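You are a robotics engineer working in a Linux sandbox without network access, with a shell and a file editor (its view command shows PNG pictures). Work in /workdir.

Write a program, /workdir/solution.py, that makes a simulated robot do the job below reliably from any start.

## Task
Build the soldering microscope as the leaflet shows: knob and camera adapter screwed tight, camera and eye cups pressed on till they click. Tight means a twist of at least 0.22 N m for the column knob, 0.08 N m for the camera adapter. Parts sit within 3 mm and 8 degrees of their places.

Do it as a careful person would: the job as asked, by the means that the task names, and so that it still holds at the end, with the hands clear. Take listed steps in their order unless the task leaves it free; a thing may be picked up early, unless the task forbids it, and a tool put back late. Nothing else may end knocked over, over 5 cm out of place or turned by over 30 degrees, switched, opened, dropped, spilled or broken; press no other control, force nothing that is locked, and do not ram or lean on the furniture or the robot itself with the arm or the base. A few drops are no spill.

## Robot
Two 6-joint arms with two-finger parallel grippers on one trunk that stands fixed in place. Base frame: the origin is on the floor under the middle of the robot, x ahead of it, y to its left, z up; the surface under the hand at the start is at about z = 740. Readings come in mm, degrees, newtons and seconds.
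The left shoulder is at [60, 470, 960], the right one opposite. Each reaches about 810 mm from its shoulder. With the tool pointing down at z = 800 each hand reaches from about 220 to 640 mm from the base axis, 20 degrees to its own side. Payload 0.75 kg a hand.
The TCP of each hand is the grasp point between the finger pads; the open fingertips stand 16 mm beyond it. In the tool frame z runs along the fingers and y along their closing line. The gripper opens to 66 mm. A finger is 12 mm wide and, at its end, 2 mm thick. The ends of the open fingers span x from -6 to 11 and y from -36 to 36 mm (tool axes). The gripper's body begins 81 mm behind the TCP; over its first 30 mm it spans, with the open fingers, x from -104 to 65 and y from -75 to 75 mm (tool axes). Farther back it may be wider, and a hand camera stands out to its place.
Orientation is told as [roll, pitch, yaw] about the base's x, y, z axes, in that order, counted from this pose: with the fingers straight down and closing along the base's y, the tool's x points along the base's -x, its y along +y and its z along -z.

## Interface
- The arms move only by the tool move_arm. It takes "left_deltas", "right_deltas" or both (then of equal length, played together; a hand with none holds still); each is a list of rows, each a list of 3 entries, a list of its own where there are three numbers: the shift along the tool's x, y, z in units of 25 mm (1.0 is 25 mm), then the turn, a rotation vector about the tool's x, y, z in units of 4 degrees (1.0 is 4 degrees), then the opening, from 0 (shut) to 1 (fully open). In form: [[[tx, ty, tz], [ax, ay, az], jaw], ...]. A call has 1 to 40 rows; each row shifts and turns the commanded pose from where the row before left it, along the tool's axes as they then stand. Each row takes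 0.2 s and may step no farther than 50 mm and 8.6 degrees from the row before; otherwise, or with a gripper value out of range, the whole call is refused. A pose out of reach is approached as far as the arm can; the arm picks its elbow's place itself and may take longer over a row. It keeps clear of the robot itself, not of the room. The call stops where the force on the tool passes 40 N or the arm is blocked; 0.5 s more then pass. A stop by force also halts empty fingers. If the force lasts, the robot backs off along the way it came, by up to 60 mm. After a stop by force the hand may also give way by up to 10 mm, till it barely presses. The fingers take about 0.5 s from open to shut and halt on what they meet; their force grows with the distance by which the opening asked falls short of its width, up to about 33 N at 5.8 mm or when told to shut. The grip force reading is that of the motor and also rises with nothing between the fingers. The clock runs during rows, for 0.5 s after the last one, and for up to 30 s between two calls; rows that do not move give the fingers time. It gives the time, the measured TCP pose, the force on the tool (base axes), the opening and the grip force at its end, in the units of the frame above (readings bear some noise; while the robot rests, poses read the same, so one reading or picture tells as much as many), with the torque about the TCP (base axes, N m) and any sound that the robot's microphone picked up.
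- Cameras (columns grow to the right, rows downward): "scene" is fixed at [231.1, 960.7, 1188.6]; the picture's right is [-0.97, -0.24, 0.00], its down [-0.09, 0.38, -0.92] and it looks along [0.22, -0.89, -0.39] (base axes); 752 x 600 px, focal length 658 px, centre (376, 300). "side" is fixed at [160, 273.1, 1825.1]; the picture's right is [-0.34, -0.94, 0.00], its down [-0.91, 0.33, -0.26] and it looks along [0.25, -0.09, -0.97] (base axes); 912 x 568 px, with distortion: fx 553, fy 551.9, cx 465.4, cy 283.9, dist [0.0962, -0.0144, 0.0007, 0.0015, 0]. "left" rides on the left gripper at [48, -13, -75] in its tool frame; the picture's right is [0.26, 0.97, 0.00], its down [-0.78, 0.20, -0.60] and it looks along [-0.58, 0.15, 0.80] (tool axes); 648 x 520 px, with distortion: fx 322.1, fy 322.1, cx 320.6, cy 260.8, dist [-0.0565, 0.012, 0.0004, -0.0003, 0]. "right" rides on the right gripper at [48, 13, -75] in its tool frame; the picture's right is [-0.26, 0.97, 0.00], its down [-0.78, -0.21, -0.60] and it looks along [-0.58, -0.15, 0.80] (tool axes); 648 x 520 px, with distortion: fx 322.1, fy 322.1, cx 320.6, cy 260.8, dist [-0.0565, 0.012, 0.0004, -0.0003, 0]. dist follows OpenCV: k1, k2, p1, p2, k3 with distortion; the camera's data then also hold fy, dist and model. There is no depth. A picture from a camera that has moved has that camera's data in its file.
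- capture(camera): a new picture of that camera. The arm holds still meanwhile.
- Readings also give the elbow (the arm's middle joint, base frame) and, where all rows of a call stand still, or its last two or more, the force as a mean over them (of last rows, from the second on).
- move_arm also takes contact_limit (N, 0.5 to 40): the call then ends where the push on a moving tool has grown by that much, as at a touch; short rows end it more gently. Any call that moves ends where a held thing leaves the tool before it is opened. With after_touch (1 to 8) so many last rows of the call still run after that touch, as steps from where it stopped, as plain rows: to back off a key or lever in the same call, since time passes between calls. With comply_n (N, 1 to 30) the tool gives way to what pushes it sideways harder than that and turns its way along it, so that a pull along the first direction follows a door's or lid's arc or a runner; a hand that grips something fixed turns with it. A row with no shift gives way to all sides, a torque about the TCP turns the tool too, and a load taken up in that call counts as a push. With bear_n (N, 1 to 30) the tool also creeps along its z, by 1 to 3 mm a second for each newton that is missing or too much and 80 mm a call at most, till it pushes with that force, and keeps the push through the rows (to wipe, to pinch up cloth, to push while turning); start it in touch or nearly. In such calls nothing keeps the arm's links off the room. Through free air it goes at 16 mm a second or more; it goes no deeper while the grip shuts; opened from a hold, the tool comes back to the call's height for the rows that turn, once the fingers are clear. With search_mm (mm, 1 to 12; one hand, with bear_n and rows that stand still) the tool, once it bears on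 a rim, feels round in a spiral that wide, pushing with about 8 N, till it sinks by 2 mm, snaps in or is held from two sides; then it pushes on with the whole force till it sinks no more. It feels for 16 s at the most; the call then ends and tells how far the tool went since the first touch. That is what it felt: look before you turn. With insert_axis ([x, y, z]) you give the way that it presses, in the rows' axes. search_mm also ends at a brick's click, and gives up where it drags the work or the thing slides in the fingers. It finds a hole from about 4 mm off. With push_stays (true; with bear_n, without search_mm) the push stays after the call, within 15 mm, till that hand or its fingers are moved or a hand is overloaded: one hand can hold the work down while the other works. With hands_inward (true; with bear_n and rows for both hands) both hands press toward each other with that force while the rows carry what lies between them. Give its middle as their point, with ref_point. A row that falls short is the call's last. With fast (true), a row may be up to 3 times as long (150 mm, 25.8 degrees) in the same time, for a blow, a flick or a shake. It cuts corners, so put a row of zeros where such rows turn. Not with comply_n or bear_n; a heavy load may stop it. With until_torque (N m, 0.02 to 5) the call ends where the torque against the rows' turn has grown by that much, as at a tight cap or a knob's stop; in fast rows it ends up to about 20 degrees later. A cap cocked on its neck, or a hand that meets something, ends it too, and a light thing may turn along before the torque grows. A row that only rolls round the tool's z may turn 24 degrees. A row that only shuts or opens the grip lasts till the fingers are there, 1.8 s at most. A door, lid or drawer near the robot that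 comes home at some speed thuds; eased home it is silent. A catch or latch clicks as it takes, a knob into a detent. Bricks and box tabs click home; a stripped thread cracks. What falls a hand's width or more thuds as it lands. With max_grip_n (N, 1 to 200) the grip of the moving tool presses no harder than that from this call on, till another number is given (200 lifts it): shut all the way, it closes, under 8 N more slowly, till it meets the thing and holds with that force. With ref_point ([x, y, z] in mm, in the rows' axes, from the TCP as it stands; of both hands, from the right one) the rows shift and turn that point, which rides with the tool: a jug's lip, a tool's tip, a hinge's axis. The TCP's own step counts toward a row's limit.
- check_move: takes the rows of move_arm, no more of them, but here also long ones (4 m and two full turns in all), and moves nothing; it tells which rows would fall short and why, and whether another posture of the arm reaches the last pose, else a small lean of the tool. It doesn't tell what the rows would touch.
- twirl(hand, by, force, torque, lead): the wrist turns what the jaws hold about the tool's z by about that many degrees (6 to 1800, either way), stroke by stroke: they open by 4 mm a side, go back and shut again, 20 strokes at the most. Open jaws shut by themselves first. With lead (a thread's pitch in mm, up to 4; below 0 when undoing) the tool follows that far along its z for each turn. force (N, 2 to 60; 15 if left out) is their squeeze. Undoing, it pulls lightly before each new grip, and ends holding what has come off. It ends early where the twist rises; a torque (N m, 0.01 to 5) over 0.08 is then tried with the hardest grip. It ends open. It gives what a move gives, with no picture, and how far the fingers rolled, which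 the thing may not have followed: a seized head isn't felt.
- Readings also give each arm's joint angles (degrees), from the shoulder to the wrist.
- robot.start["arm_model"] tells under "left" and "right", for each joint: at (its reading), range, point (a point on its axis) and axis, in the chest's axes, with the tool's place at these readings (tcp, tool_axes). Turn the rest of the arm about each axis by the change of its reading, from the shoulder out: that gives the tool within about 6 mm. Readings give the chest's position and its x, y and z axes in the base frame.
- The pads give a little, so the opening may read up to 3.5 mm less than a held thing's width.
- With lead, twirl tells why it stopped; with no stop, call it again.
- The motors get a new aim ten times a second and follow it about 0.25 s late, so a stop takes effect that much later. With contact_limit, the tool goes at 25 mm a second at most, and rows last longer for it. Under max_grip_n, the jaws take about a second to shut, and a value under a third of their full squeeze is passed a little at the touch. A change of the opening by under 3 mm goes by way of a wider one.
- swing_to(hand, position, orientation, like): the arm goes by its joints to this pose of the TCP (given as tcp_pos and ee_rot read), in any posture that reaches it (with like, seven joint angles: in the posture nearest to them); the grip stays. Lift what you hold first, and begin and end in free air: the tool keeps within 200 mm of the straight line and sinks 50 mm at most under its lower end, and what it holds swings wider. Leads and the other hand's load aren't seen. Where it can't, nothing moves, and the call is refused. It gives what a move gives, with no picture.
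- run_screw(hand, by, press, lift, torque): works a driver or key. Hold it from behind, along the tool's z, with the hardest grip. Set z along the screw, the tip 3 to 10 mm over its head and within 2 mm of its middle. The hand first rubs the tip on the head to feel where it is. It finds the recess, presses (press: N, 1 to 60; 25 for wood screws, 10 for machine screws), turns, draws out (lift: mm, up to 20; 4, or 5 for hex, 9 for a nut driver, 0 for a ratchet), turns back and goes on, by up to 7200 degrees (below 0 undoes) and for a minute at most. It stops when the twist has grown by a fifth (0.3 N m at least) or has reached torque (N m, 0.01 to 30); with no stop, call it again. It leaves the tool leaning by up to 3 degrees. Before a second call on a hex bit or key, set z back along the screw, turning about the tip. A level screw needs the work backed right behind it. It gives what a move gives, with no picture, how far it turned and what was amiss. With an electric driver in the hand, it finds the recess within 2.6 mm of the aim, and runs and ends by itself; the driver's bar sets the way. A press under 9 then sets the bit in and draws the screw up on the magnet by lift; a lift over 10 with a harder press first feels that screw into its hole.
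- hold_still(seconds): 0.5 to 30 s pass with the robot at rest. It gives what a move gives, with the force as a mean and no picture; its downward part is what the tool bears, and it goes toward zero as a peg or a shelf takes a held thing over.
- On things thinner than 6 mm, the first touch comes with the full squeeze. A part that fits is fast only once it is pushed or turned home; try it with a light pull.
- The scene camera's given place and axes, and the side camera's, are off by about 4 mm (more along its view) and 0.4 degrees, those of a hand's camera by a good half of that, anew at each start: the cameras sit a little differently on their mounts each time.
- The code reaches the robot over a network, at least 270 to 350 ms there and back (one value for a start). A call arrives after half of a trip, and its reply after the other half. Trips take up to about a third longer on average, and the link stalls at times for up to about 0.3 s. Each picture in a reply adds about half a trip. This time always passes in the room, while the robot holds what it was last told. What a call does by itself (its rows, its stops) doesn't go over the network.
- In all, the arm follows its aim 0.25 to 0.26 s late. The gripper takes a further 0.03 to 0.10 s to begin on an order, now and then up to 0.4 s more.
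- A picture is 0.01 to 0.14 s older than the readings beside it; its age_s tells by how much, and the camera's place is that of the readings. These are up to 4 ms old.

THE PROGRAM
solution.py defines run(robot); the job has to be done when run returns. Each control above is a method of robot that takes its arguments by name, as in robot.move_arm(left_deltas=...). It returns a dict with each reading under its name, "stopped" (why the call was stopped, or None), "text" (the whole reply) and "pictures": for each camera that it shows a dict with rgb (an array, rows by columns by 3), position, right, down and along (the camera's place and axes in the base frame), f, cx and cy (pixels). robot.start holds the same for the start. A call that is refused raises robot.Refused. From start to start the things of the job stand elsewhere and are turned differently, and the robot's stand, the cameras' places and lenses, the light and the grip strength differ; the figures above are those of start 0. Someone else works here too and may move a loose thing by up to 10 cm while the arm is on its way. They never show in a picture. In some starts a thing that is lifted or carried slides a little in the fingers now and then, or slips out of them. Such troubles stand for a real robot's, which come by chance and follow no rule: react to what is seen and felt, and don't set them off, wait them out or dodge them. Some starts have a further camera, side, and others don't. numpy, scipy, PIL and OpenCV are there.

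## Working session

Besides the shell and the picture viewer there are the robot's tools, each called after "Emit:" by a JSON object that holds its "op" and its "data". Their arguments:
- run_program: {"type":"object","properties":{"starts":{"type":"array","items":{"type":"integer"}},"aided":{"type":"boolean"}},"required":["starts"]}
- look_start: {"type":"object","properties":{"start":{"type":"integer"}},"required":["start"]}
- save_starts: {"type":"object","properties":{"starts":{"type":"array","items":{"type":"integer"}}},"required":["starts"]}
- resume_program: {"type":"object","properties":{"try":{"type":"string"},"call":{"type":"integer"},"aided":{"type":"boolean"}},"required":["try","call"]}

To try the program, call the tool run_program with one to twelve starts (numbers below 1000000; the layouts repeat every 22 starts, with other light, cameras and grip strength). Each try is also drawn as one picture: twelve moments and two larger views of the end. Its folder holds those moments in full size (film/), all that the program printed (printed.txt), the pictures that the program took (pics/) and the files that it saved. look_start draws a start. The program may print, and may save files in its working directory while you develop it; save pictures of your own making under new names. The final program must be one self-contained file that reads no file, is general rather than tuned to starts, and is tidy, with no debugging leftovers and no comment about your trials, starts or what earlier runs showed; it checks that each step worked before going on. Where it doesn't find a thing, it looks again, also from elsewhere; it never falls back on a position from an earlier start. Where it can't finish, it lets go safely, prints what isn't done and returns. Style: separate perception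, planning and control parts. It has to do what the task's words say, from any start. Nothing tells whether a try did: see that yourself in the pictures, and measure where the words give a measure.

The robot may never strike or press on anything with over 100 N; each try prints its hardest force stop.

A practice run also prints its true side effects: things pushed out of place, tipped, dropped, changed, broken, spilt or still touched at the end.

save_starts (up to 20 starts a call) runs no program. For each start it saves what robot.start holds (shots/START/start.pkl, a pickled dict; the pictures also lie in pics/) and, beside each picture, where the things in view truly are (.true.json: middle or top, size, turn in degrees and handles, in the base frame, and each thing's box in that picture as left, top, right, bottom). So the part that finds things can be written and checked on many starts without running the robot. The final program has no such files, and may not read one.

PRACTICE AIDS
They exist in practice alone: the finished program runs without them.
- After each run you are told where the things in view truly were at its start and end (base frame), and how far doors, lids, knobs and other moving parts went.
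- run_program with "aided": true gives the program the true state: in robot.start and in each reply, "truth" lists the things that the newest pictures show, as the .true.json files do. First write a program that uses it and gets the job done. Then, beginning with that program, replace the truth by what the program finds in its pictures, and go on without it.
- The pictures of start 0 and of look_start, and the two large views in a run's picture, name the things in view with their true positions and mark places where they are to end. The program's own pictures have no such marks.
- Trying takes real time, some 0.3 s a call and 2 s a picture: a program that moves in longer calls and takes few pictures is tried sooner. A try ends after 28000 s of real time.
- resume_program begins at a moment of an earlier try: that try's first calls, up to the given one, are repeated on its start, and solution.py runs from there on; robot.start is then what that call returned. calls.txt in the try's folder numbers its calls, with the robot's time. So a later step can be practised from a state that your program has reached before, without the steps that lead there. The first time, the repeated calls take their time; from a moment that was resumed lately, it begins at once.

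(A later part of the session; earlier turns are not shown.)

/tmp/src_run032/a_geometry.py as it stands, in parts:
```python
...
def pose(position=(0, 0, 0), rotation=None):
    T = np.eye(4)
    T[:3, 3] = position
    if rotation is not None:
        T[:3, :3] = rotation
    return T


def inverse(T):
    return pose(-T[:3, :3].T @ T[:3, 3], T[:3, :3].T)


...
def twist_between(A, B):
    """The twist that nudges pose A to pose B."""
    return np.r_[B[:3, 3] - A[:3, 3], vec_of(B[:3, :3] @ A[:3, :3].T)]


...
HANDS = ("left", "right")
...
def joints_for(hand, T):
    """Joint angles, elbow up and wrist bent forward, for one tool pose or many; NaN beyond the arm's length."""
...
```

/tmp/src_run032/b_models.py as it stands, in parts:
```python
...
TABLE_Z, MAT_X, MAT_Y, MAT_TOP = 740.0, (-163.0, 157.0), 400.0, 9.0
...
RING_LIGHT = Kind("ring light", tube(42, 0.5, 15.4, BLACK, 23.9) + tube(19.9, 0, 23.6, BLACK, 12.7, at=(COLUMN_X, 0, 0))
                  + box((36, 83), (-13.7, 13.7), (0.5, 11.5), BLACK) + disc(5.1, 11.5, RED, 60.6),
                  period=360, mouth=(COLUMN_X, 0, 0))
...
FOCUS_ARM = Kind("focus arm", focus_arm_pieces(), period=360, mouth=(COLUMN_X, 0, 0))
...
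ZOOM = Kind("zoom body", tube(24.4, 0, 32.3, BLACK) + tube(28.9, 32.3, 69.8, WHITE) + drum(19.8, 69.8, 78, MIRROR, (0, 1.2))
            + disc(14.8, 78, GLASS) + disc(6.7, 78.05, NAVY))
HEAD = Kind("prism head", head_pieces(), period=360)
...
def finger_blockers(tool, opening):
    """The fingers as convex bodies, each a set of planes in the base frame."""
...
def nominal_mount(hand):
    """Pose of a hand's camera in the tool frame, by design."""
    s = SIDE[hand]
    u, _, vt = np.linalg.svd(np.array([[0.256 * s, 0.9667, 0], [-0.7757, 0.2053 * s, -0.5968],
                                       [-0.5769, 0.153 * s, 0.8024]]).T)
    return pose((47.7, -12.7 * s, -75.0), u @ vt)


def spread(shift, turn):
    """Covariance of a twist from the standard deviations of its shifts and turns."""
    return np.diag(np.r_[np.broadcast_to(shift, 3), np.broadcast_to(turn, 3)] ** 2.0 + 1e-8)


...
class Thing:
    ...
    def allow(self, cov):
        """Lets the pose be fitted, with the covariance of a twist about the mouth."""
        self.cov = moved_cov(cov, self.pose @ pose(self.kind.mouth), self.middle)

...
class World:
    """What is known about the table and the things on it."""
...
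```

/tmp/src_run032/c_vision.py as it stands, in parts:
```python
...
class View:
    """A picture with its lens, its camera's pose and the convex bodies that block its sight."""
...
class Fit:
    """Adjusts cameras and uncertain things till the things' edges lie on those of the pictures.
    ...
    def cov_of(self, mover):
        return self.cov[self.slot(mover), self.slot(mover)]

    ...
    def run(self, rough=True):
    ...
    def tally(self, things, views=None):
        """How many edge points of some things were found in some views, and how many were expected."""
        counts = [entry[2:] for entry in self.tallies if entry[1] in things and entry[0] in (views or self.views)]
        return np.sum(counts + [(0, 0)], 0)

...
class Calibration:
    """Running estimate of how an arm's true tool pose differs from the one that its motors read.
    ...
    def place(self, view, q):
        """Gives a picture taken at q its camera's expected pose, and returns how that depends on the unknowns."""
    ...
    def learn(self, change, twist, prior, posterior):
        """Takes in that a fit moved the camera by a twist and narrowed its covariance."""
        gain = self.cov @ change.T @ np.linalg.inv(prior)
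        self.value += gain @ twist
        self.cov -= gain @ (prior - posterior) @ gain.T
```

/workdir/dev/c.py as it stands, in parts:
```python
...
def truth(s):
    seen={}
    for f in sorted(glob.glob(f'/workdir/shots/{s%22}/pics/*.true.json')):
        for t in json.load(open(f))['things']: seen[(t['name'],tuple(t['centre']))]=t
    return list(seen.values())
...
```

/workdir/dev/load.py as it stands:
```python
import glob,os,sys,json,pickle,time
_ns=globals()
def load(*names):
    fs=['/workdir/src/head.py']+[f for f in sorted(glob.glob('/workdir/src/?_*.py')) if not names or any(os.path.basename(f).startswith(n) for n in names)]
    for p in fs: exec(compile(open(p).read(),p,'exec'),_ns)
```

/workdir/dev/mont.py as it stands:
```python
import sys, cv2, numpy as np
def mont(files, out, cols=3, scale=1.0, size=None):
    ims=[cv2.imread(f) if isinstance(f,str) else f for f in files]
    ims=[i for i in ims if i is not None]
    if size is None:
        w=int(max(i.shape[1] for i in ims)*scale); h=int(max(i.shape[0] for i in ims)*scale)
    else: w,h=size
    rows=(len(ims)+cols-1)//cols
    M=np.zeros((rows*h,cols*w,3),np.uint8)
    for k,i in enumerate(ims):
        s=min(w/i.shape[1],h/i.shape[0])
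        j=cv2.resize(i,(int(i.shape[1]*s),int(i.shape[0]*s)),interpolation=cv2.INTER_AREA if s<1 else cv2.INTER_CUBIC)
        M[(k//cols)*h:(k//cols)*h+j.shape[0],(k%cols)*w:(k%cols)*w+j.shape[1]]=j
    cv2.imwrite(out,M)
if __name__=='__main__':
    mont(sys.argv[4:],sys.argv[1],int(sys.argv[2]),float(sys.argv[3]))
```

View /tmp/e.png

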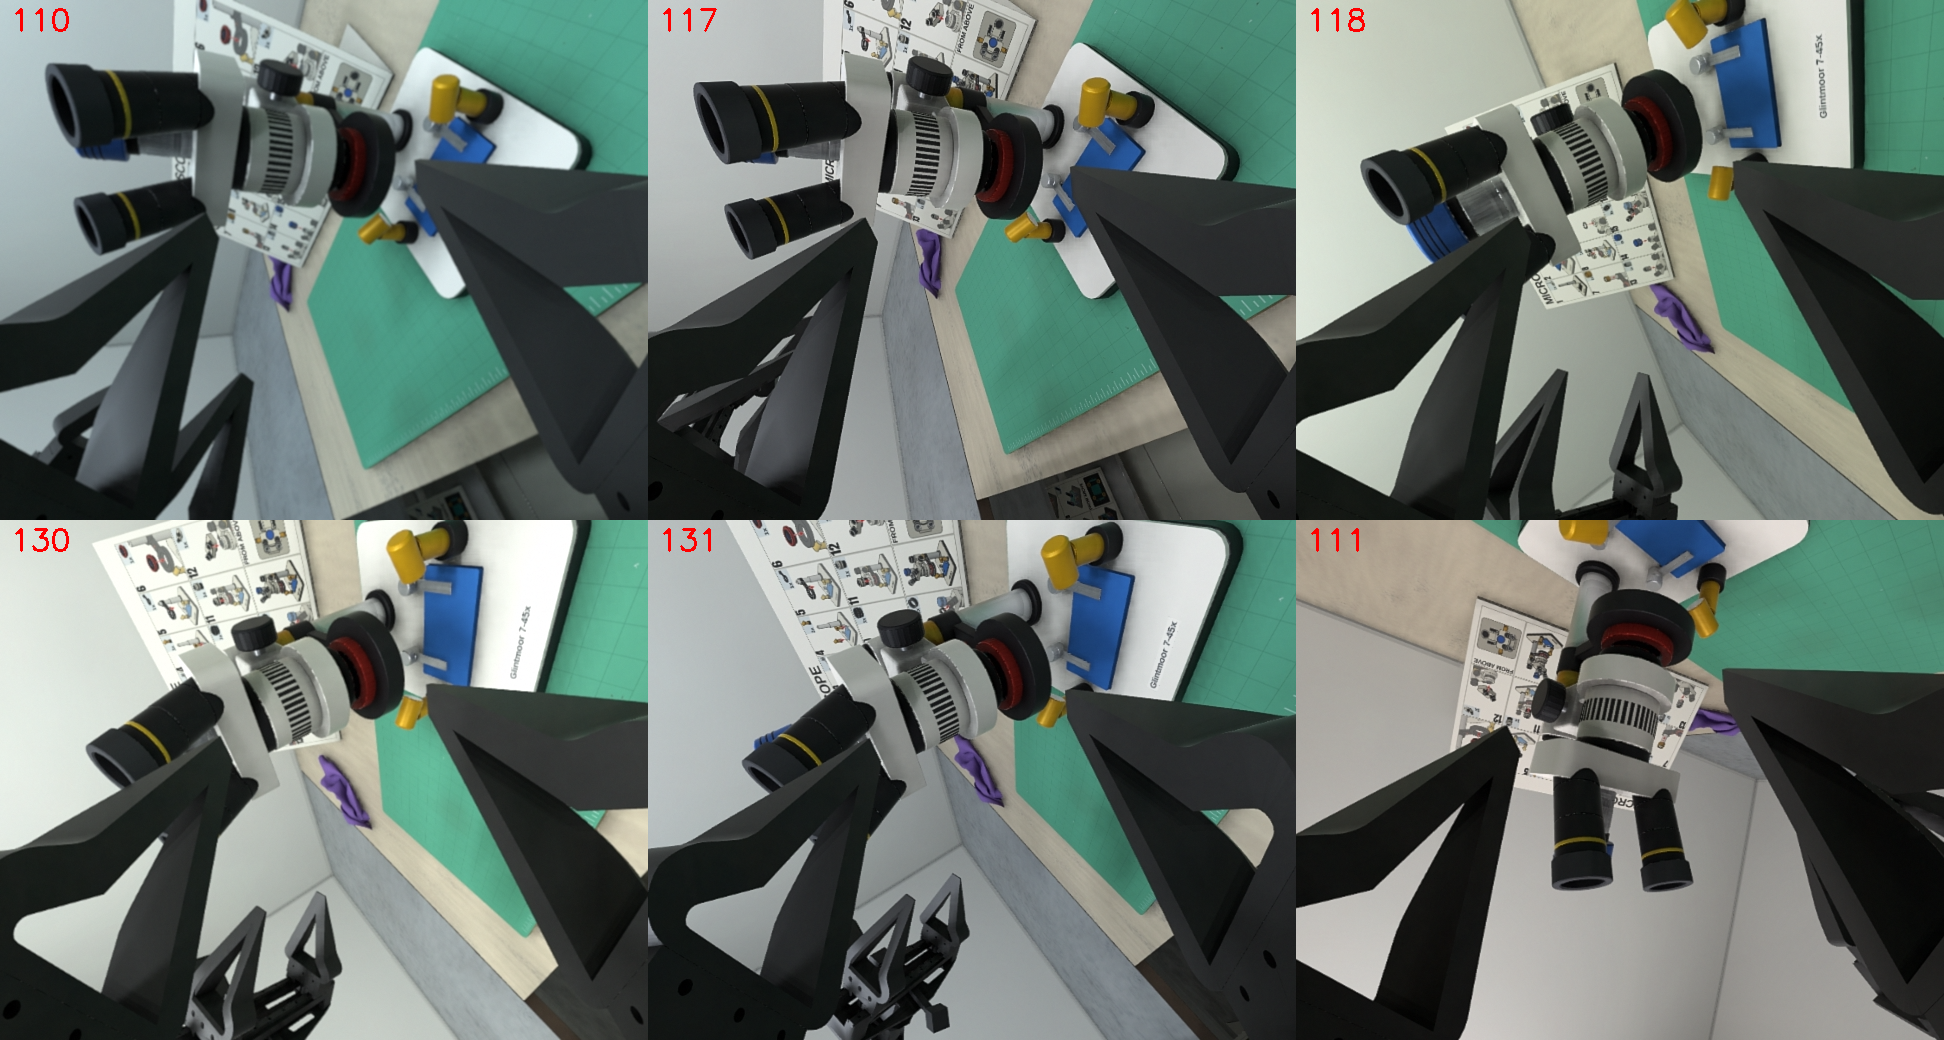

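```bash
cd /workdir && python3 - <<'E'
import cv2,glob,numpy as np
ims=[]
for s in (110,117,118,130,131,111):
    fs=sorted(glob.glob(f'runs/032_start{s}/pics/*left.png'),key=lambda p:int(p.split('/')[-1].split('_')[0]))
    im=cv2.imread(fs[-1])
    cv2.putText(im,str(s),(10,30),0,1,(0,0,255),2); ims.append(im)
cv2.imwrite('/tmp/e.png',np.vstack([np.hstack(ims[:3]),np.hstack(ims[3:])]))
E
sleep 240; cat /tmp/ya/a.txt /tmp/ya/b.txt
```

```text
032_start118 392l:0.5 404r:1.5 407r:1.6 408l:0.4 410r:1.5 411l:0.5 414r:2.6 415l:1.5 417r:1.8 418l:0.5 420r:1.5 421l:0.5 427r:2.5 428l:1.4 444l:1.6 447l:1.6 451l:1.5 454l:1.5 483l:2.6 489r:3.1 490l:2.5 492r:2.4 493l:1.6 495r:1.8 496l:1.0 498r:1.6 499l:1.0 506l:1.0 507r:1.5 543r:1.5 544l:1.0 546r:1.6 547l:0.9 549r:2.1 550l:0.9 557r:1.9 558l:0.9 623l:0.9 833l:1.1 841l:1.3 847l:1.4 854l:1.3 855r:1.9
032_start119 341r:1.2 354r:1.4 357r:1.3 360r:1.3 363r:1.8 368r:1.5 382r:1.1 385r:0.7 388r:1.0 433l:0.7 434r:1.0 440r:1.1 443r:2.1 450l:1.7 451r:2.1 457l:1.7 460l:0.4 467l:0.3 468r:0.9 474r:0.6 477r:1.4 484l:1.1 485r:1.5 522l:0.0 553l:-0.4 556l:-0.3 635r:1.3 801l:0.5 802r:1.0 824l:0.4 825r:1.1 840r:1.3 848l:0.5 849r:1.1
032_start110 350r:1.4 374l:0.9 378l:1.3 380l:1.5 383l:1.1 386l:0.7 390l:1.6 395l:2.0 399l:2.4 402l:2.6 405l:2.8 408l:2.7 413l:2.9 429l:2.4 430r:4.0 432l:3.3 433r:4.1 437l:3.4 438r:4.2 441r:4.1 486l:4.6 487r:5.1 494l:4.6 497l:1.5 500l:0.4 507l:0.3 508r:0.8 514r:0.8 517r:2.1 524l:1.7 525r:2.2 531l:1.7 534l:0.9 537l:0.4 544l:0.3 545r:0.7 590l:-0.3 593l:-0.3 597l:-0.3 600l:-0.4 608l:-0.4 629r:0.5 632r:-0.1 660r:0.5 803l:0.2 900l:0.0 901r:0.8 923l:0.2 924r:0.7
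032_start126 500l:3.9 501r:4.8 531l:5.5 534l:4.8 537l:3.7 541l:4.1 544l:4.4 548l:4.5 551l:4.5 554l:4.5 562l:5.6 586l:6.7 590l:6.5 596r:7.0 598l:2.9 602l:1.9 667l:6.4 668r:7.2 673r:4.9 674l:6.6 677l:2.1 680l:-0.1 687l:-0.2 688r:0.4 694r:0.3 697r:0.9 700r:1.3 707l:1.0 708r:1.3 807r:-0.7 853l:0.2 856l:0.3 860l:0.3 996r:-0.8 1000r:-0.6 1063r:-0.1 1067r:-0.5 1096r:-0.2 1120r:-0.2
032_start112 407l:-0.5 410r:1.1 419r:-0.8 422r:0.2 425r:0.7 429r:-0.7 432r:-1.0 439r:-0.8 443r:-1.2 452r:-1.7 455r:-1.3 456l:-1.9 458r:-0.7 459l:-1.8 461r:-0.6 464r:-0.6 509l:-2.0 510r:-1.7 517r:-1.6 520r:-0.3 523r:1.1 530l:0.9 531r:1.4 537l:0.9 540l:-0.1 547l:-0.1 548r:0.4 554r:0.3 557r:1.3 564l:1.0 565r:1.3 604l:0.1 611l:-0.2 619r:-0.1 885l:0.5 894r:0.7 900r:0.6 909r:0.9
```

```bash
cd /workdir && cat dev/ed.py; grep -n "Fitting(\|Mating(\|move.goal\|KNOB_DRAG" -r src dev/*.py | grep -v "^dev/\(drv\|c\)\.py.*xxxx"; grep -n "def yaw_of" -A4 src/a_geometry.py; grep -n "SWINGING" src/*.py; for s in 110 111 112 113 117 118 119 122 123 126 130 131; do echo $s $(grep -ci "snap\|click" runs/032_start$s/calls.txt); done; tail -3 runs/032_start110/calls.txt; cat /tmp/ya/a.txt /tmp/ya/b.txt | tail -5 | cut -c1-900
```

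```text
def sub(f,a,b,n=1):
    f='/workdir/'+f; s=open(f).read(); assert a in s,(f,a); open(f,'w').write(s.replace(a,b,n))
def cut(f,a,b,new=''):
    f='/workdir/'+f; s=open(f).read(); i=s.index(a); j=s.index(b,i+1) if b else len(s); open(f,'w').write(s[:i]+new+s[j:]); return s[i:j]
src/j_fitting.py:118:class Fitting(Mating):
src/f_grasps.py:6:KNOB_DRAG = 0.7  # Degrees by which tightening the knob turns the parts on the column back.
src/f_grasps.py:51:    sides, ahead = (-1, 1), turned_about(pose(), RING_LIGHT.mouth, rot_z(KNOB_DRAG))
src/k_job.py:48:            note("==", move.thing.kind.name, move.hand, move.is_final, move.width, angle_between((move.goal @ move.grip)[:3, 2], -UP))
src/k_job.py:52:                return Fitting(self.handler, arm, step, move.goal).run()
src/k_job.py:54:                self.handler.set_down(arm, move.goal)
src/k_job.py:63:            Fitting(self.handler, self.take_again(step), step, step.goal(self.world)).run()
dev/g5.py:21:                s=Strokes(arm,Mating(w,st,th.pose),m.opening); s.find_range(Space(cal[hand],w.field([th]))); out+=f' {st.kind.name[-4:]} {hand[0]} {g1.lean(th.pose@m.grip):.0f} [{s.first},{s.last}]'
dev/ins.py:5:        s.turn=inverse(step.goal(w.world))@move.goal
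dev/x5.py:4:    m=Mating(w.world,arm,step,move); q=arm.calibration.joints(m.tool(30)); sp=w.space(arm)
105:def yaw_of(T):
106-    return math.degrees(math.atan2(T[1, 0] - T[0, 1], T[0, 0] + T[1, 1]))
107-
108-
109-def tube(r, z0, z1, colour, bore=0.0, at=(0, 0, 0), turn=None, top=None):
src/b_models.py:123:SWINGING = (FOCUS_ARM, HEAD, RING_LIGHT)
src/c_vision.py:376:    if thing.kind not in SWINGING or expected < 100 or found > 0.4 * expected:
src/j_fitting.py:42:        turn = vec_of(self.state[:3, :3]) * [1, 1, self.step.kind not in SWINGING]
110 0
111 0
112 0
113 0
117 0
118 0
119 0
122 0
123 0
126 0
130 0
131 0
924 2660.9 s capture
925 2669.2 s move_arm
926 2675.7 s move_arm
032_start110 350r:1.4 374l:0.9 378l:1.3 380l:1.5 383l:1.1 386l:0.7 390l:1.6 395l:2.0 399l:2.4 402l:2.6 405l:2.8 408l:2.7 413l:2.9 429l:2.4 430r:4.0 432l:3.3 433r:4.1 437l:3.4 438r:4.2 441r:4.1 486l:4.6 487r:5.1 494l:4.6 497l:1.5 500l:0.4 507l:0.3 508r:0.8 514r:0.8 517r:2.1 524l:1.7 525r:2.2 531l:1.7 534l:0.9 537l:0.4 544l:0.3 545r:0.7 590l:-0.3 593l:-0.3 597l:-0.3 600l:-0.4 608l:-0.4 629r:0.5 632r:-0.1 660r:0.5 803l:0.2 900l:0.0 901r:0.8 923l:0.2 924r:0.7
032_start122 344r:1.4 347r:1.2 350r:1.3 354r:1.6 357r:1.5 362r:1.7 378r:1.7 381r:1.8 419l:1.1 420r:1.7 425r:1.8 426l:1.1 428r:1.6 429l:0.3 431r:1.3 432l:0.0 439l:-0.0 440r:0.7 478l:-0.7 481l:-0.8 484l:-0.8 491r:-0.8 492l:-1.0 508l:-0.7 511l:-0.8 514l:-0.8 521l:-0.8 747l:-1.0
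032_start126 500l:3.9 501r:4.8 531l:5.5 534l:4.8 537l:3.7 541l:4.1 544l:4.4 548l:4.5 551l:4.5 554l:4.5 562l:5.6 586l:6.7 590l:6.5 596r:7.0 598l:2.9 602l:1.9 667l:6.4 668r:7.2 673r:4.9 674l:6.6 677l:2.1 680l:-0.1 687l:-0.2 688r:0.4 694r:0.3 697r:0.9 700r:1.3 707l:1.0 708r:1.3 807r:-0.7 853l:0.2 856l:0.3 860l:0.3 996r:-0.8 1000r:-0.6 1063r:-0.1 1067r:-0.5 1096r:-0.2 1120r:-0.2
032_start112 407l:-0.5 410r:1.1 419r:-0.8 422r:0.2 425r:0.7 429r:-0.7 432r:-1.0 439r:-0.8 443r:-1.2 452r:-1.7 455r:-1.3 456l:-1.9 458r:-0.7 459l:-1.8 461r:-0.6 464r:-0.6 509l:-2.0 510r:-1.7 517r:-1.6 520r:-0.3 523r:1.1 530l:0.9 531r:1.4 537l:0.9 540l:-0.1 547l:-0.1 548r:0.4 554r:0.3 557r:1.3 564l:1.0 565r:1.3 604l:0.1 611l:-0.2 619r:-0.1 885l:0.5 894r:0.7 900r:0.6 909r:0.9
032_start131 359r:0.4 362r:1.5 365r:-0.1 368r:1.1 430l:0.3 433r:0.9 442r:0.6 445r:0.8 446l:0.1 448r:1.1 451r:1.3 456r:0.9 457l:0.0 472r:0.1 473l:0.3 475r:1.1 476l:0.6 480l:0.6 483l:0.6 522l:0.6 523r:1.0 529l:0.7 532l:-0.1 535l:-1.0 538l:-1.4 545l:-1.5 546r:-0.8 551l:-1.4 552r:-1.0 555r:-0.6 557l:1.0 558r:1.4 565l:1.2 566r:1.5 572l:1.2 575l:0.8 578l:0.6 581l:0.5 589l:0.4 590r:0.8 628l:-0.9 631l:-1.0 634r:-0.8 635l:-0.9 642l:-1.1 675l:-0.6 678l:-0.7 681l:-0.6 689l:-0.7 707r:-0.9 818r:0.8 834l:0.4 838l:0.5 841l:0.4 844l:0.6 850l:0.5 963l:0.1 967l:0.0 970l:-0.0 982l:-0.0 983r:0.7 995l:0.1 997r:0.7 998l:0.1 1005l:0.1 1006r:0.7 1012l:0.1 1015l:0.1 1018l:0.1 1028l:0.2 1029r:0.6
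```

View /tmp/e.png

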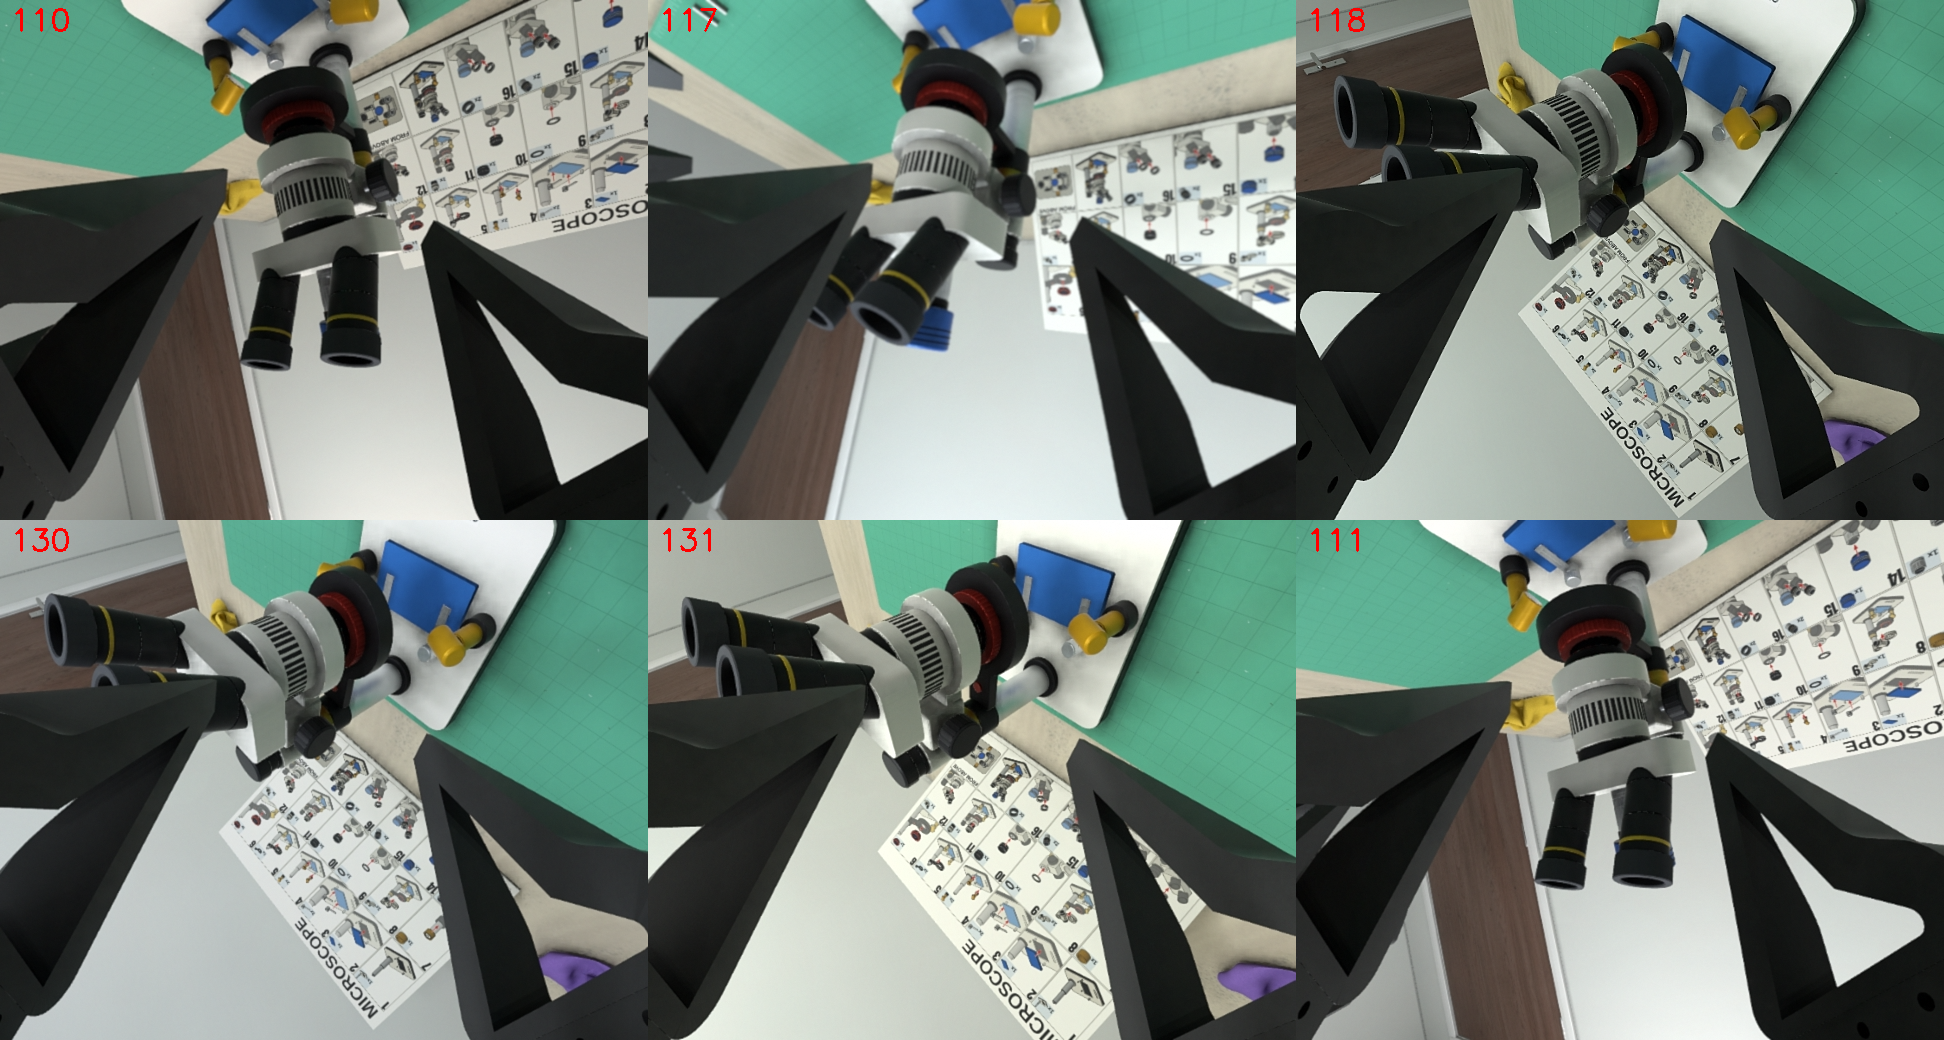

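```bash
cd /workdir && cat > dev/ya2.py <<'E'
from c import *
# ya2.py RUN FIRST LAST : focus arm yaw with zoom and head riding on it
d='/workdir/runs/'+sys.argv[1]; first,last=map(int,sys.argv[2:4]); os.makedirs('/tmp/ya',exist_ok=True); os.chdir('/tmp/ya')
calls=[int(l.split()[0]) for l in open(d+'/calls.txt') if 'capture' in l]
fs=sorted(glob.glob(d+'/pics/*.png'),key=lambda p:int(p.split('/')[-1].split('_')[0])); fs=[f for f in fs if not f.split('/')[-1].startswith('000_')]
pl=[t for t in truth(int(sys.argv[1].split('start')[1])) if 'washer' in t['name']][0]['centre']
w=World(); w.mat.pose=w.stand.pose=pose((pl[0]+132,pl[1]+261.5,TABLE_Z))
cal={h:Calibration(h) for h in HANDS}
g=lambda k:[t for t in w.parts if t.kind is k][0]
ring,foc,zoom,head=map(g,(RING_LIGHT,FOCUS_ARM,ZOOM,HEAD))
seats={ring:pose((0,0,119.4)),foc:pose((0,0,165.4)),zoom:pose((0,0,151.2)),head:pose((0,0,221.0))}
for n,f in zip(calls,fs):
    h=f.split('_')[-1][:-4]
    if h not in HANDS or 100<n<first-60 or n>last: continue
    v=View({**json.load(open(f[:-3]+'json')),'rgb':cv2.imread(f)[...,::-1]})
    T=v.pose@inverse(nominal_mount(h)); q=joints_for(h,T)
    if np.isnan(q).any(): continue
    v.blockers=finger_blockers(inverse(nominal_mount(h)),50)
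    ch=cal[h].place(v,q); b=v.pose; prior=v.cov; marks=[w.mat,w.stand]; w.stand.cov=None; w.stand.pose=w.mat.pose
    for t in seats: t.pose=None
    fit=Fit([v],marks,w).run(); a,e=fit.tally(marks)
    if a<max(30,0.25*e):
        if n>=first: print(n,h,'tcp',(T[:3,3]-w.stand.pose[:3,3]).round(),'no marks',a,e)
        continue
    cal[h].learn(ch,twist_between(b,v.pose),prior,fit.cov_of(v)); v.cov=fit.cov_of(v)*4
    if n<first: continue
    ts=[ring,foc,zoom]
    for t in ts: t.pose=w.stand.pose@seats[t]; t.allow(spread(0.3,(0.2,0.2,2.0)))
    zoom.allow(spread((1,3,0.3),0.3))
    w.stand.cov=spread((1,1,0),(0,0,0.4))
    fit=Fit([v],marks+ts,w).run(rough=False); s=''
    for t in ts:
        r=inverse(w.stand.pose)@t.pose; s+=f' | {t.kind.name[:5]} {-r[1,3]/1.71:5.1f} {fit.tally([t])}'
    print(n,h,'tcp',(T[:3,3]-w.stand.pose[:3,3]).round(),'z',T[:3,2].round(1),'y',T[:3,1].round(1),fit.tally([w.stand]),s)
E
pkill -f ya.py; (OMP_NUM_THREADS=1 python3 dev/ya2.py 032_start131 670 830 > /tmp/ya/c.txt 2>&1 &); OMP_NUM_THREADS=1 python3 dev/ya2.py 032_start111 660 800 > /tmp/ya/d.txt 2>&1; sleep 15; cat /tmp/ya/c.txt; echo; cat /tmp/ya/d.txt
```

```text
671 right tcp [-32. -25. 313.] z [ 0.7 -0.3 -0.6] y [-0.6 -0.7 -0.4] [ 48 128]  | ring   -0.2 [ 6 35] | focus  -0.8 [ 27 260] | zoom    1.6 [ 50 260]
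674 right tcp [-31. -25. 299.] z [ 0.7 -0.3 -0.7] y [-0.6 -0.7 -0.4] [ 59 131]  | ring   -0.0 [ 7 38] | focus  -0.6 [ 29 250] | zoom    3.2 [ 41 260]
675 left tcp [  4. 118. 251.] z [-0. -1.  0.] y [-0.9 -0.  -0.5] [205 260]  | ring   -0.1 [102 160] | focus  -0.5 [132 191] | zoom   -0.8 [139 260]
677 right tcp [-30. -22. 289.] z [ 0.7 -0.3 -0.6] y [-0.6 -0.7 -0.4] [ 59 137]  | ring    0.0 [ 9 30] | focus   0.3 [ 32 259] | zoom    2.9 [ 42 260]
678 left tcp [  3. 118. 251.] z [-0. -1.  0.] y [-0.9 -0.  -0.5] [207 260]  | ring   -0.1 [103 159] | focus  -0.6 [137 191] | zoom   -1.2 [ 60 260]
680 right tcp [-31. -23. 282.] z [ 0.7 -0.3 -0.6] y [-0.6 -0.7 -0.4] [ 54 136]  | ring   -0.3 [11 47] | focus  -0.8 [ 49 235] | zoom    1.4 [ 27 260]
681 left tcp [  4. 117. 251.] z [-0. -1.  0.] y [-0.9 -0.  -0.5] [206 260]  | ring   -0.1 [101 159] | focus  -0.6 [119 188] | zoom   -1.0 [ 34 260]
688 right tcp [-56. -14. 313.] z [ 0.7 -0.3 -0.6] y [-0.6 -0.7 -0.4] [ 72 147]  | ring   -0.1 [24 46] | focus  -0.8 [ 93 260] | zoom   -3.2 [ 59 260]
689 left tcp [  3. 117. 250.] z [-0. -1.  0.] y [-0.9 -0.  -0.5] [207 260]  | ring   -0.1 [103 158] | focus  -0.6 [116 187] | zoom   -1.8 [ 33 260]
692 right tcp [ 156. -177.   67.] no marks 0 11
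695 right tcp [ 193. -182.   53.] no marks 0 0
699 right tcp [ 215. -182.   83.] no marks 0 0
702 right tcp [-113.  154.   82.] z [ 0.9  0.1 -0.5] y [-0.1  1.  -0. ] [179 260]  | ring    0.0 [0 0] | focus   5.6 [ 3 29] | zoom    0.0 [0 0]
707 right tcp [-144.  147.   67.] z [ 0.9  0.1 -0.4] y [-0.1  1.  -0. ] [212 260]  | ring   -0.1 [0 0] | focus  -1.9 [58 97] | zoom   -1.1 [14 22]
709 right tcp [-165.  115.   74.] z [ 0.7  0.5 -0.5] y [-0.4 -0.3 -0.9] [0 0]  | ring   -0.0 [0 0] | focus  -0.0 [0 0] | zoom   -0.0 [0 0]
712 right tcp [-123.  139.   71.] z [ 0.6  0.2 -0.8] y [-0.4  0.9 -0. ] [198 234]  | ring   -0.1 [0 0] | focus  -0.1 [0 0] | zoom   -0.1 [0 0]
716 right tcp [-104.  145.   93.] z [ 0.6  0.2 -0.8] y [-0.4  0.9 -0. ] [193 260]  | ring    0.0 [0 0] | focus   0.0 [0 0] | zoom    0.0 [0 0]
718 right tcp [ 15.   2. 319.] z [ 0.3  0.5 -0.8] y [-0.9  0.5 -0. ] [ 9 44]  | ring   -0.6 [0 0] | focus  -2.7 [ 81 192] | zoom   -0.3 [26 80]
721 right tcp [ 15.   4. 304.] z [ 0.3  0.5 -0.8] y [-0.9  0.5 -0. ] [ 8 40]  | ring   -1.4 [0 0] | focus  -3.3 [ 88 224] | zoom   -0.7 [ 24 112]
722 left tcp [-44.  80. 313.] z [ 0.6 -0.6 -0.5] y [ 0.7  0.7 -0. ] [ 9 40]  | ring   -0.3 [0 0] | focus  -2.2 [ 58 145] | zoom    1.1 [ 15 216]
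724 right tcp [ 11.   3. 291.] z [ 0.3  0.5 -0.8] y [-0.9  0.5 -0. ] [15 46]  | ring   -1.2 [0 0] | focus  -2.7 [ 38 218] | zoom    0.5 [ 42 187]
725 left tcp [-44.  79. 313.] z [ 0.6 -0.6 -0.5] y [ 0.7  0.7 -0. ] [ 9 37]  | ring   -0.1 [0 0] | focus  -2.3 [ 57 144] | zoom    1.5 [ 17 217]
727 right tcp [ 13.   2. 293.] z [ 0.3  0.5 -0.8] y [-0.9  0.5 -0. ] [15 46]  | ring   -0.2 [0 0] | focus  -2.4 [ 39 223] | zoom    1.8 [ 43 184]
728 left tcp [-44.  79. 313.] z [ 0.6 -0.6 -0.5] y [ 0.7  0.7 -0. ] [10 41]  | ring   -0.0 [0 0] | focus  -2.3 [ 59 146] | zoom    1.4 [ 16 214]
730 right tcp [ 10.   3. 287.] no marks 56 225
731 left tcp [-44.  78. 313.] no marks 28 93
734 left tcp [-46.  63. 281.] no marks 20 31
813 right tcp [ 12. -21. 317.] z [ 0.1  0.6 -0.8] y [-1.   0.2 -0. ] [10 43]  | ring    0.0 [0 0] | focus   0.7 [ 98 192] | zoom   -1.5 [ 26 224]
815 right tcp [  3. -45. 305.] z [ 0.2  0.7 -0.7] y [-0.7  0.5  0.4] [57 97]  | ring   -0.1 [26 30] | focus   0.3 [133 260] | zoom    0.4 [ 31 215]
818 right tcp [-193. -196.   73.] z [-0.1  0.7 -0.7] y [-0.9  0.2  0.4] [144 191]  | ring    0.5 [67 72] | focus   0.4 [126 156] | zoom   -0.1 [60 82]
821 right tcp [-185. -153.   45.] z [-0.4  0.4 -0.8] y [-0.8 -0.7  0. ] [98 98]  | ring    0.3 [0 0] | focus   0.3 [0 0] | zoom    0.3 [0 0]
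825 right tcp [-196. -135.   74.] z [-0.4  0.4 -0.8] y [-0.8 -0.7  0. ] [108 109]  | ring   -0.3 [0 0] | focus  -0.3 [0 0] | zoom   -0.3 [0 0]
827 right tcp [ 15.  -2. 341.] z [ 0.6  0.2 -0.8] y [-0.5  0.9 -0.1] [12 42]  | ring   -0.1 [0 0] | focus   4.4 [ 43 186] | zoom    0.3 [ 2 10]
830 right tcp [ 14.  -3. 329.] z [ 0.6  0.3 -0.8] y [-0.5  0.9 -0.1] [15 44]  | ring    0.8 [ 1 11] | focus   0.8 [ 52 209] | zoom    2.7 [13 44]

663 right tcp [ -4. -37. 241.] z [ 0.1  0.9 -0.5] y [ 1.  -0.2 -0. ] [118 197]  | ring   -0.5 [56 60] | focus   0.1 [172 255] | zoom   -0.3 [238 260]
664 left tcp [-79.  37. 248.] z [ 0.7 -0.3 -0.7] y [0.7 0.7 0.4] [42 81]  | ring   -0.0 [ 76 126] | focus   0.2 [183 203] | zoom    0.1 [224 260]
667 right tcp [  58. -234.  127.] z [ 0.6 -0.2 -0.8] y [-0.1  0.9 -0.3] [0 0]  | ring   -0.0 [0 0] | focus  -0.0 [0 0] | zoom   -0.0 [0 0]
670 right tcp [  96. -235.   91.] no marks 5 13
674 right tcp [ 114. -235.  111.] no marks 10 14
676 right tcp [-34. -34. 318.] no marks 16 93
679 right tcp [-31. -37. 306.] no marks 18 93
680 left tcp [-64.  12. 226.] z [ 1.  -0.1 -0. ] y [-0.1 -1.  -0. ] [114 213]  | ring   -0.5 [ 74 112] | focus  -0.2 [ 86 150] | zoom   -0.3 [143 260]
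682 right tcp [-33. -37. 299.] no marks 23 95
683 left tcp [-64.  11. 226.] z [ 1.  -0.1 -0. ] y [-0.1 -1.  -0. ] [105 217]  | ring   -0.5 [ 75 113] | focus  -0.2 [ 71 157] | zoom   -0.1 [ 98 260]
685 right tcp [-33. -37. 291.] no marks 25 96
686 left tcp [-64.  11. 226.] z [ 1.  -0.1 -0. ] y [-0.1 -1.  -0. ] [102 212]  | ring   -0.4 [ 78 112] | focus   0.0 [ 57 151] | zoom    0.2 [ 59 260]
693 right tcp [-30. -62. 326.] z [-0.1  0.7 -0.7] y [-0.7 -0.6 -0.4] [0 0]  | ring   -0.0 [0 0] | focus  -0.0 [0 0] | zoom   -1.2 [ 24 176]
694 left tcp [-63.  11. 226.] z [ 1.  -0.1 -0. ] y [-0.1 -1.  -0. ] [ 96 207]  | ring   -0.5 [ 72 109] | focus  -0.2 [ 57 172] | zoom   -0.3 [ 25 260]
697 right tcp [  92. -446.   84.] z [ 0.5  0.6 -0.6] y [-0.5  0.8  0.4] [58 65]  | ring   -0.1 [0 0] | focus  -0.1 [0 0] | zoom   -0.1 [0 0]
700 right tcp [ 134. -414.   65.] z [ 0.2  0.7 -0.6] y [-1.   0.3  0. ] [28 41]  | ring    0.2 [0 0] | focus   0.2 [0 0] | zoom    0.2 [0 0]
705 right tcp [ 139. -392.   96.] z [ 0.2  0.7 -0.6] y [-1.   0.3  0. ] [133 173]  | ring    0.1 [0 0] | focus   0.1 [0 0] | zoom    0.1 [0 0]
707 right tcp [  9.  -2. 323.] no marks 23 122
710 right tcp [ 12.  -2. 310.] no marks 33 140
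711 left tcp [-53.  56. 328.] z [ 0.6 -0.5 -0.6] y [ 0.7  0.7 -0. ] [10 41]  | ring   -1.0 [17 20] | focus  -0.1 [ 63 168] | zoom    0.5 [ 45 226]
713 right tcp [ 10.  -2. 297.] no marks 27 154
714 left tcp [-54.  56. 327.] z [ 0.6 -0.5 -0.6] y [ 0.7  0.7 -0. ] [12 41]  | ring   -1.0 [19 19] | focus  -0.1 [ 60 171] | zoom    0.4 [ 44 229]
716 right tcp [ 10.  -3. 298.] no marks 29 156
717 left tcp [-54.  56. 326.] z [ 0.6 -0.5 -0.6] y [ 0.7  0.7 -0. ] [12 44]  | ring   -0.8 [19 20] | focus  -0.2 [ 67 172] | zoom    0.3 [ 41 231]
719 right tcp [ 11.  -3. 292.] no marks 17 166
720 left tcp [-55.  56. 326.] z [ 0.6 -0.5 -0.6] y [ 0.7  0.7 -0. ] [18 43]  | ring   -1.0 [20 20] | focus  -0.4 [ 67 180] | zoom   -0.8 [ 34 231]
724 left tcp [  6.  74. 254.] z [ 0.  -0.9 -0.3] y [-1. -0. -0.] [187 260]  | ring   -0.2 [67 68] | focus  -0.1 [142 248] | zoom    2.0 [ 31 260]
776 right tcp [  5. -34. 314.] no marks 30 162
779 right tcp [-125. -537.   59.] z [ 0.3  0.8 -0.5] y [-0.7  0.6  0.4] [51 81]  | ring   -0.0 [0 0] | focus  -0.0 [0 0] | zoom   -0.0 [0 0]
782 right tcp [ -84. -484.   49.] z [-0.2  0.8 -0.5] y [-1.  -0.3  0. ] [20 35]  | ring   -0.3 [19 19] | focus   1.3 [23 27] | zoom    1.3 [22 41]
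786 right tcp [ -90. -461.   84.] z [-0.2  0.8 -0.5] y [-1.  -0.3  0. ] [ 89 143]  | ring    0.1 [10 13] | focus   0.8 [13 19] | zoom    1.3 [16 27]
788 right tcp [  7.  -6. 353.] no marks 0 0
791 right tcp [  7.  -4. 340.] no marks 7 12
792 left tcp [-33.  95. 321.] z [ 0.5 -0.9 -0.2] y [-0.5 -0.1 -0.9] [ 69 107]  | ring   -0.0 [26 29] | focus   1.3 [101 204] | zoom   -3.3 [ 39 144]
794 right tcp [  5.  -6. 329.] no marks 15 39
795 left tcp [-34.  94. 320.] z [ 0.5 -0.9 -0.2] y [-0.5 -0.1 -0.8] [ 74 111]  | ring    0.0 [28 32] | focus   1.3 [ 98 202] | zoom   -3.8 [ 35 148]
797 right tcp [  6.  -5. 327.] no marks 19 43
798 left tcp [-34.  94. 319.] z [ 0.5 -0.9 -0.2] y [-0.5 -0.1 -0.8] [ 74 113]  | ring    0.1 [30 36] | focus   1.3 [109 206] | zoom   -3.5 [ 42 150]
800 right tcp [  6.  -5. 323.] no marks 21 47
```

```bash
cd /workdir && python3 - <<'E'
import cv2,glob,numpy as np
im=cv2.imread('runs/032_start130/film.png'); print(im.shape); h,w=im.shape[:2]
cv2.imwrite('/tmp/e.png',im[int(h*0.58):])
E
```

```text
(1000, 1280, 3)
```

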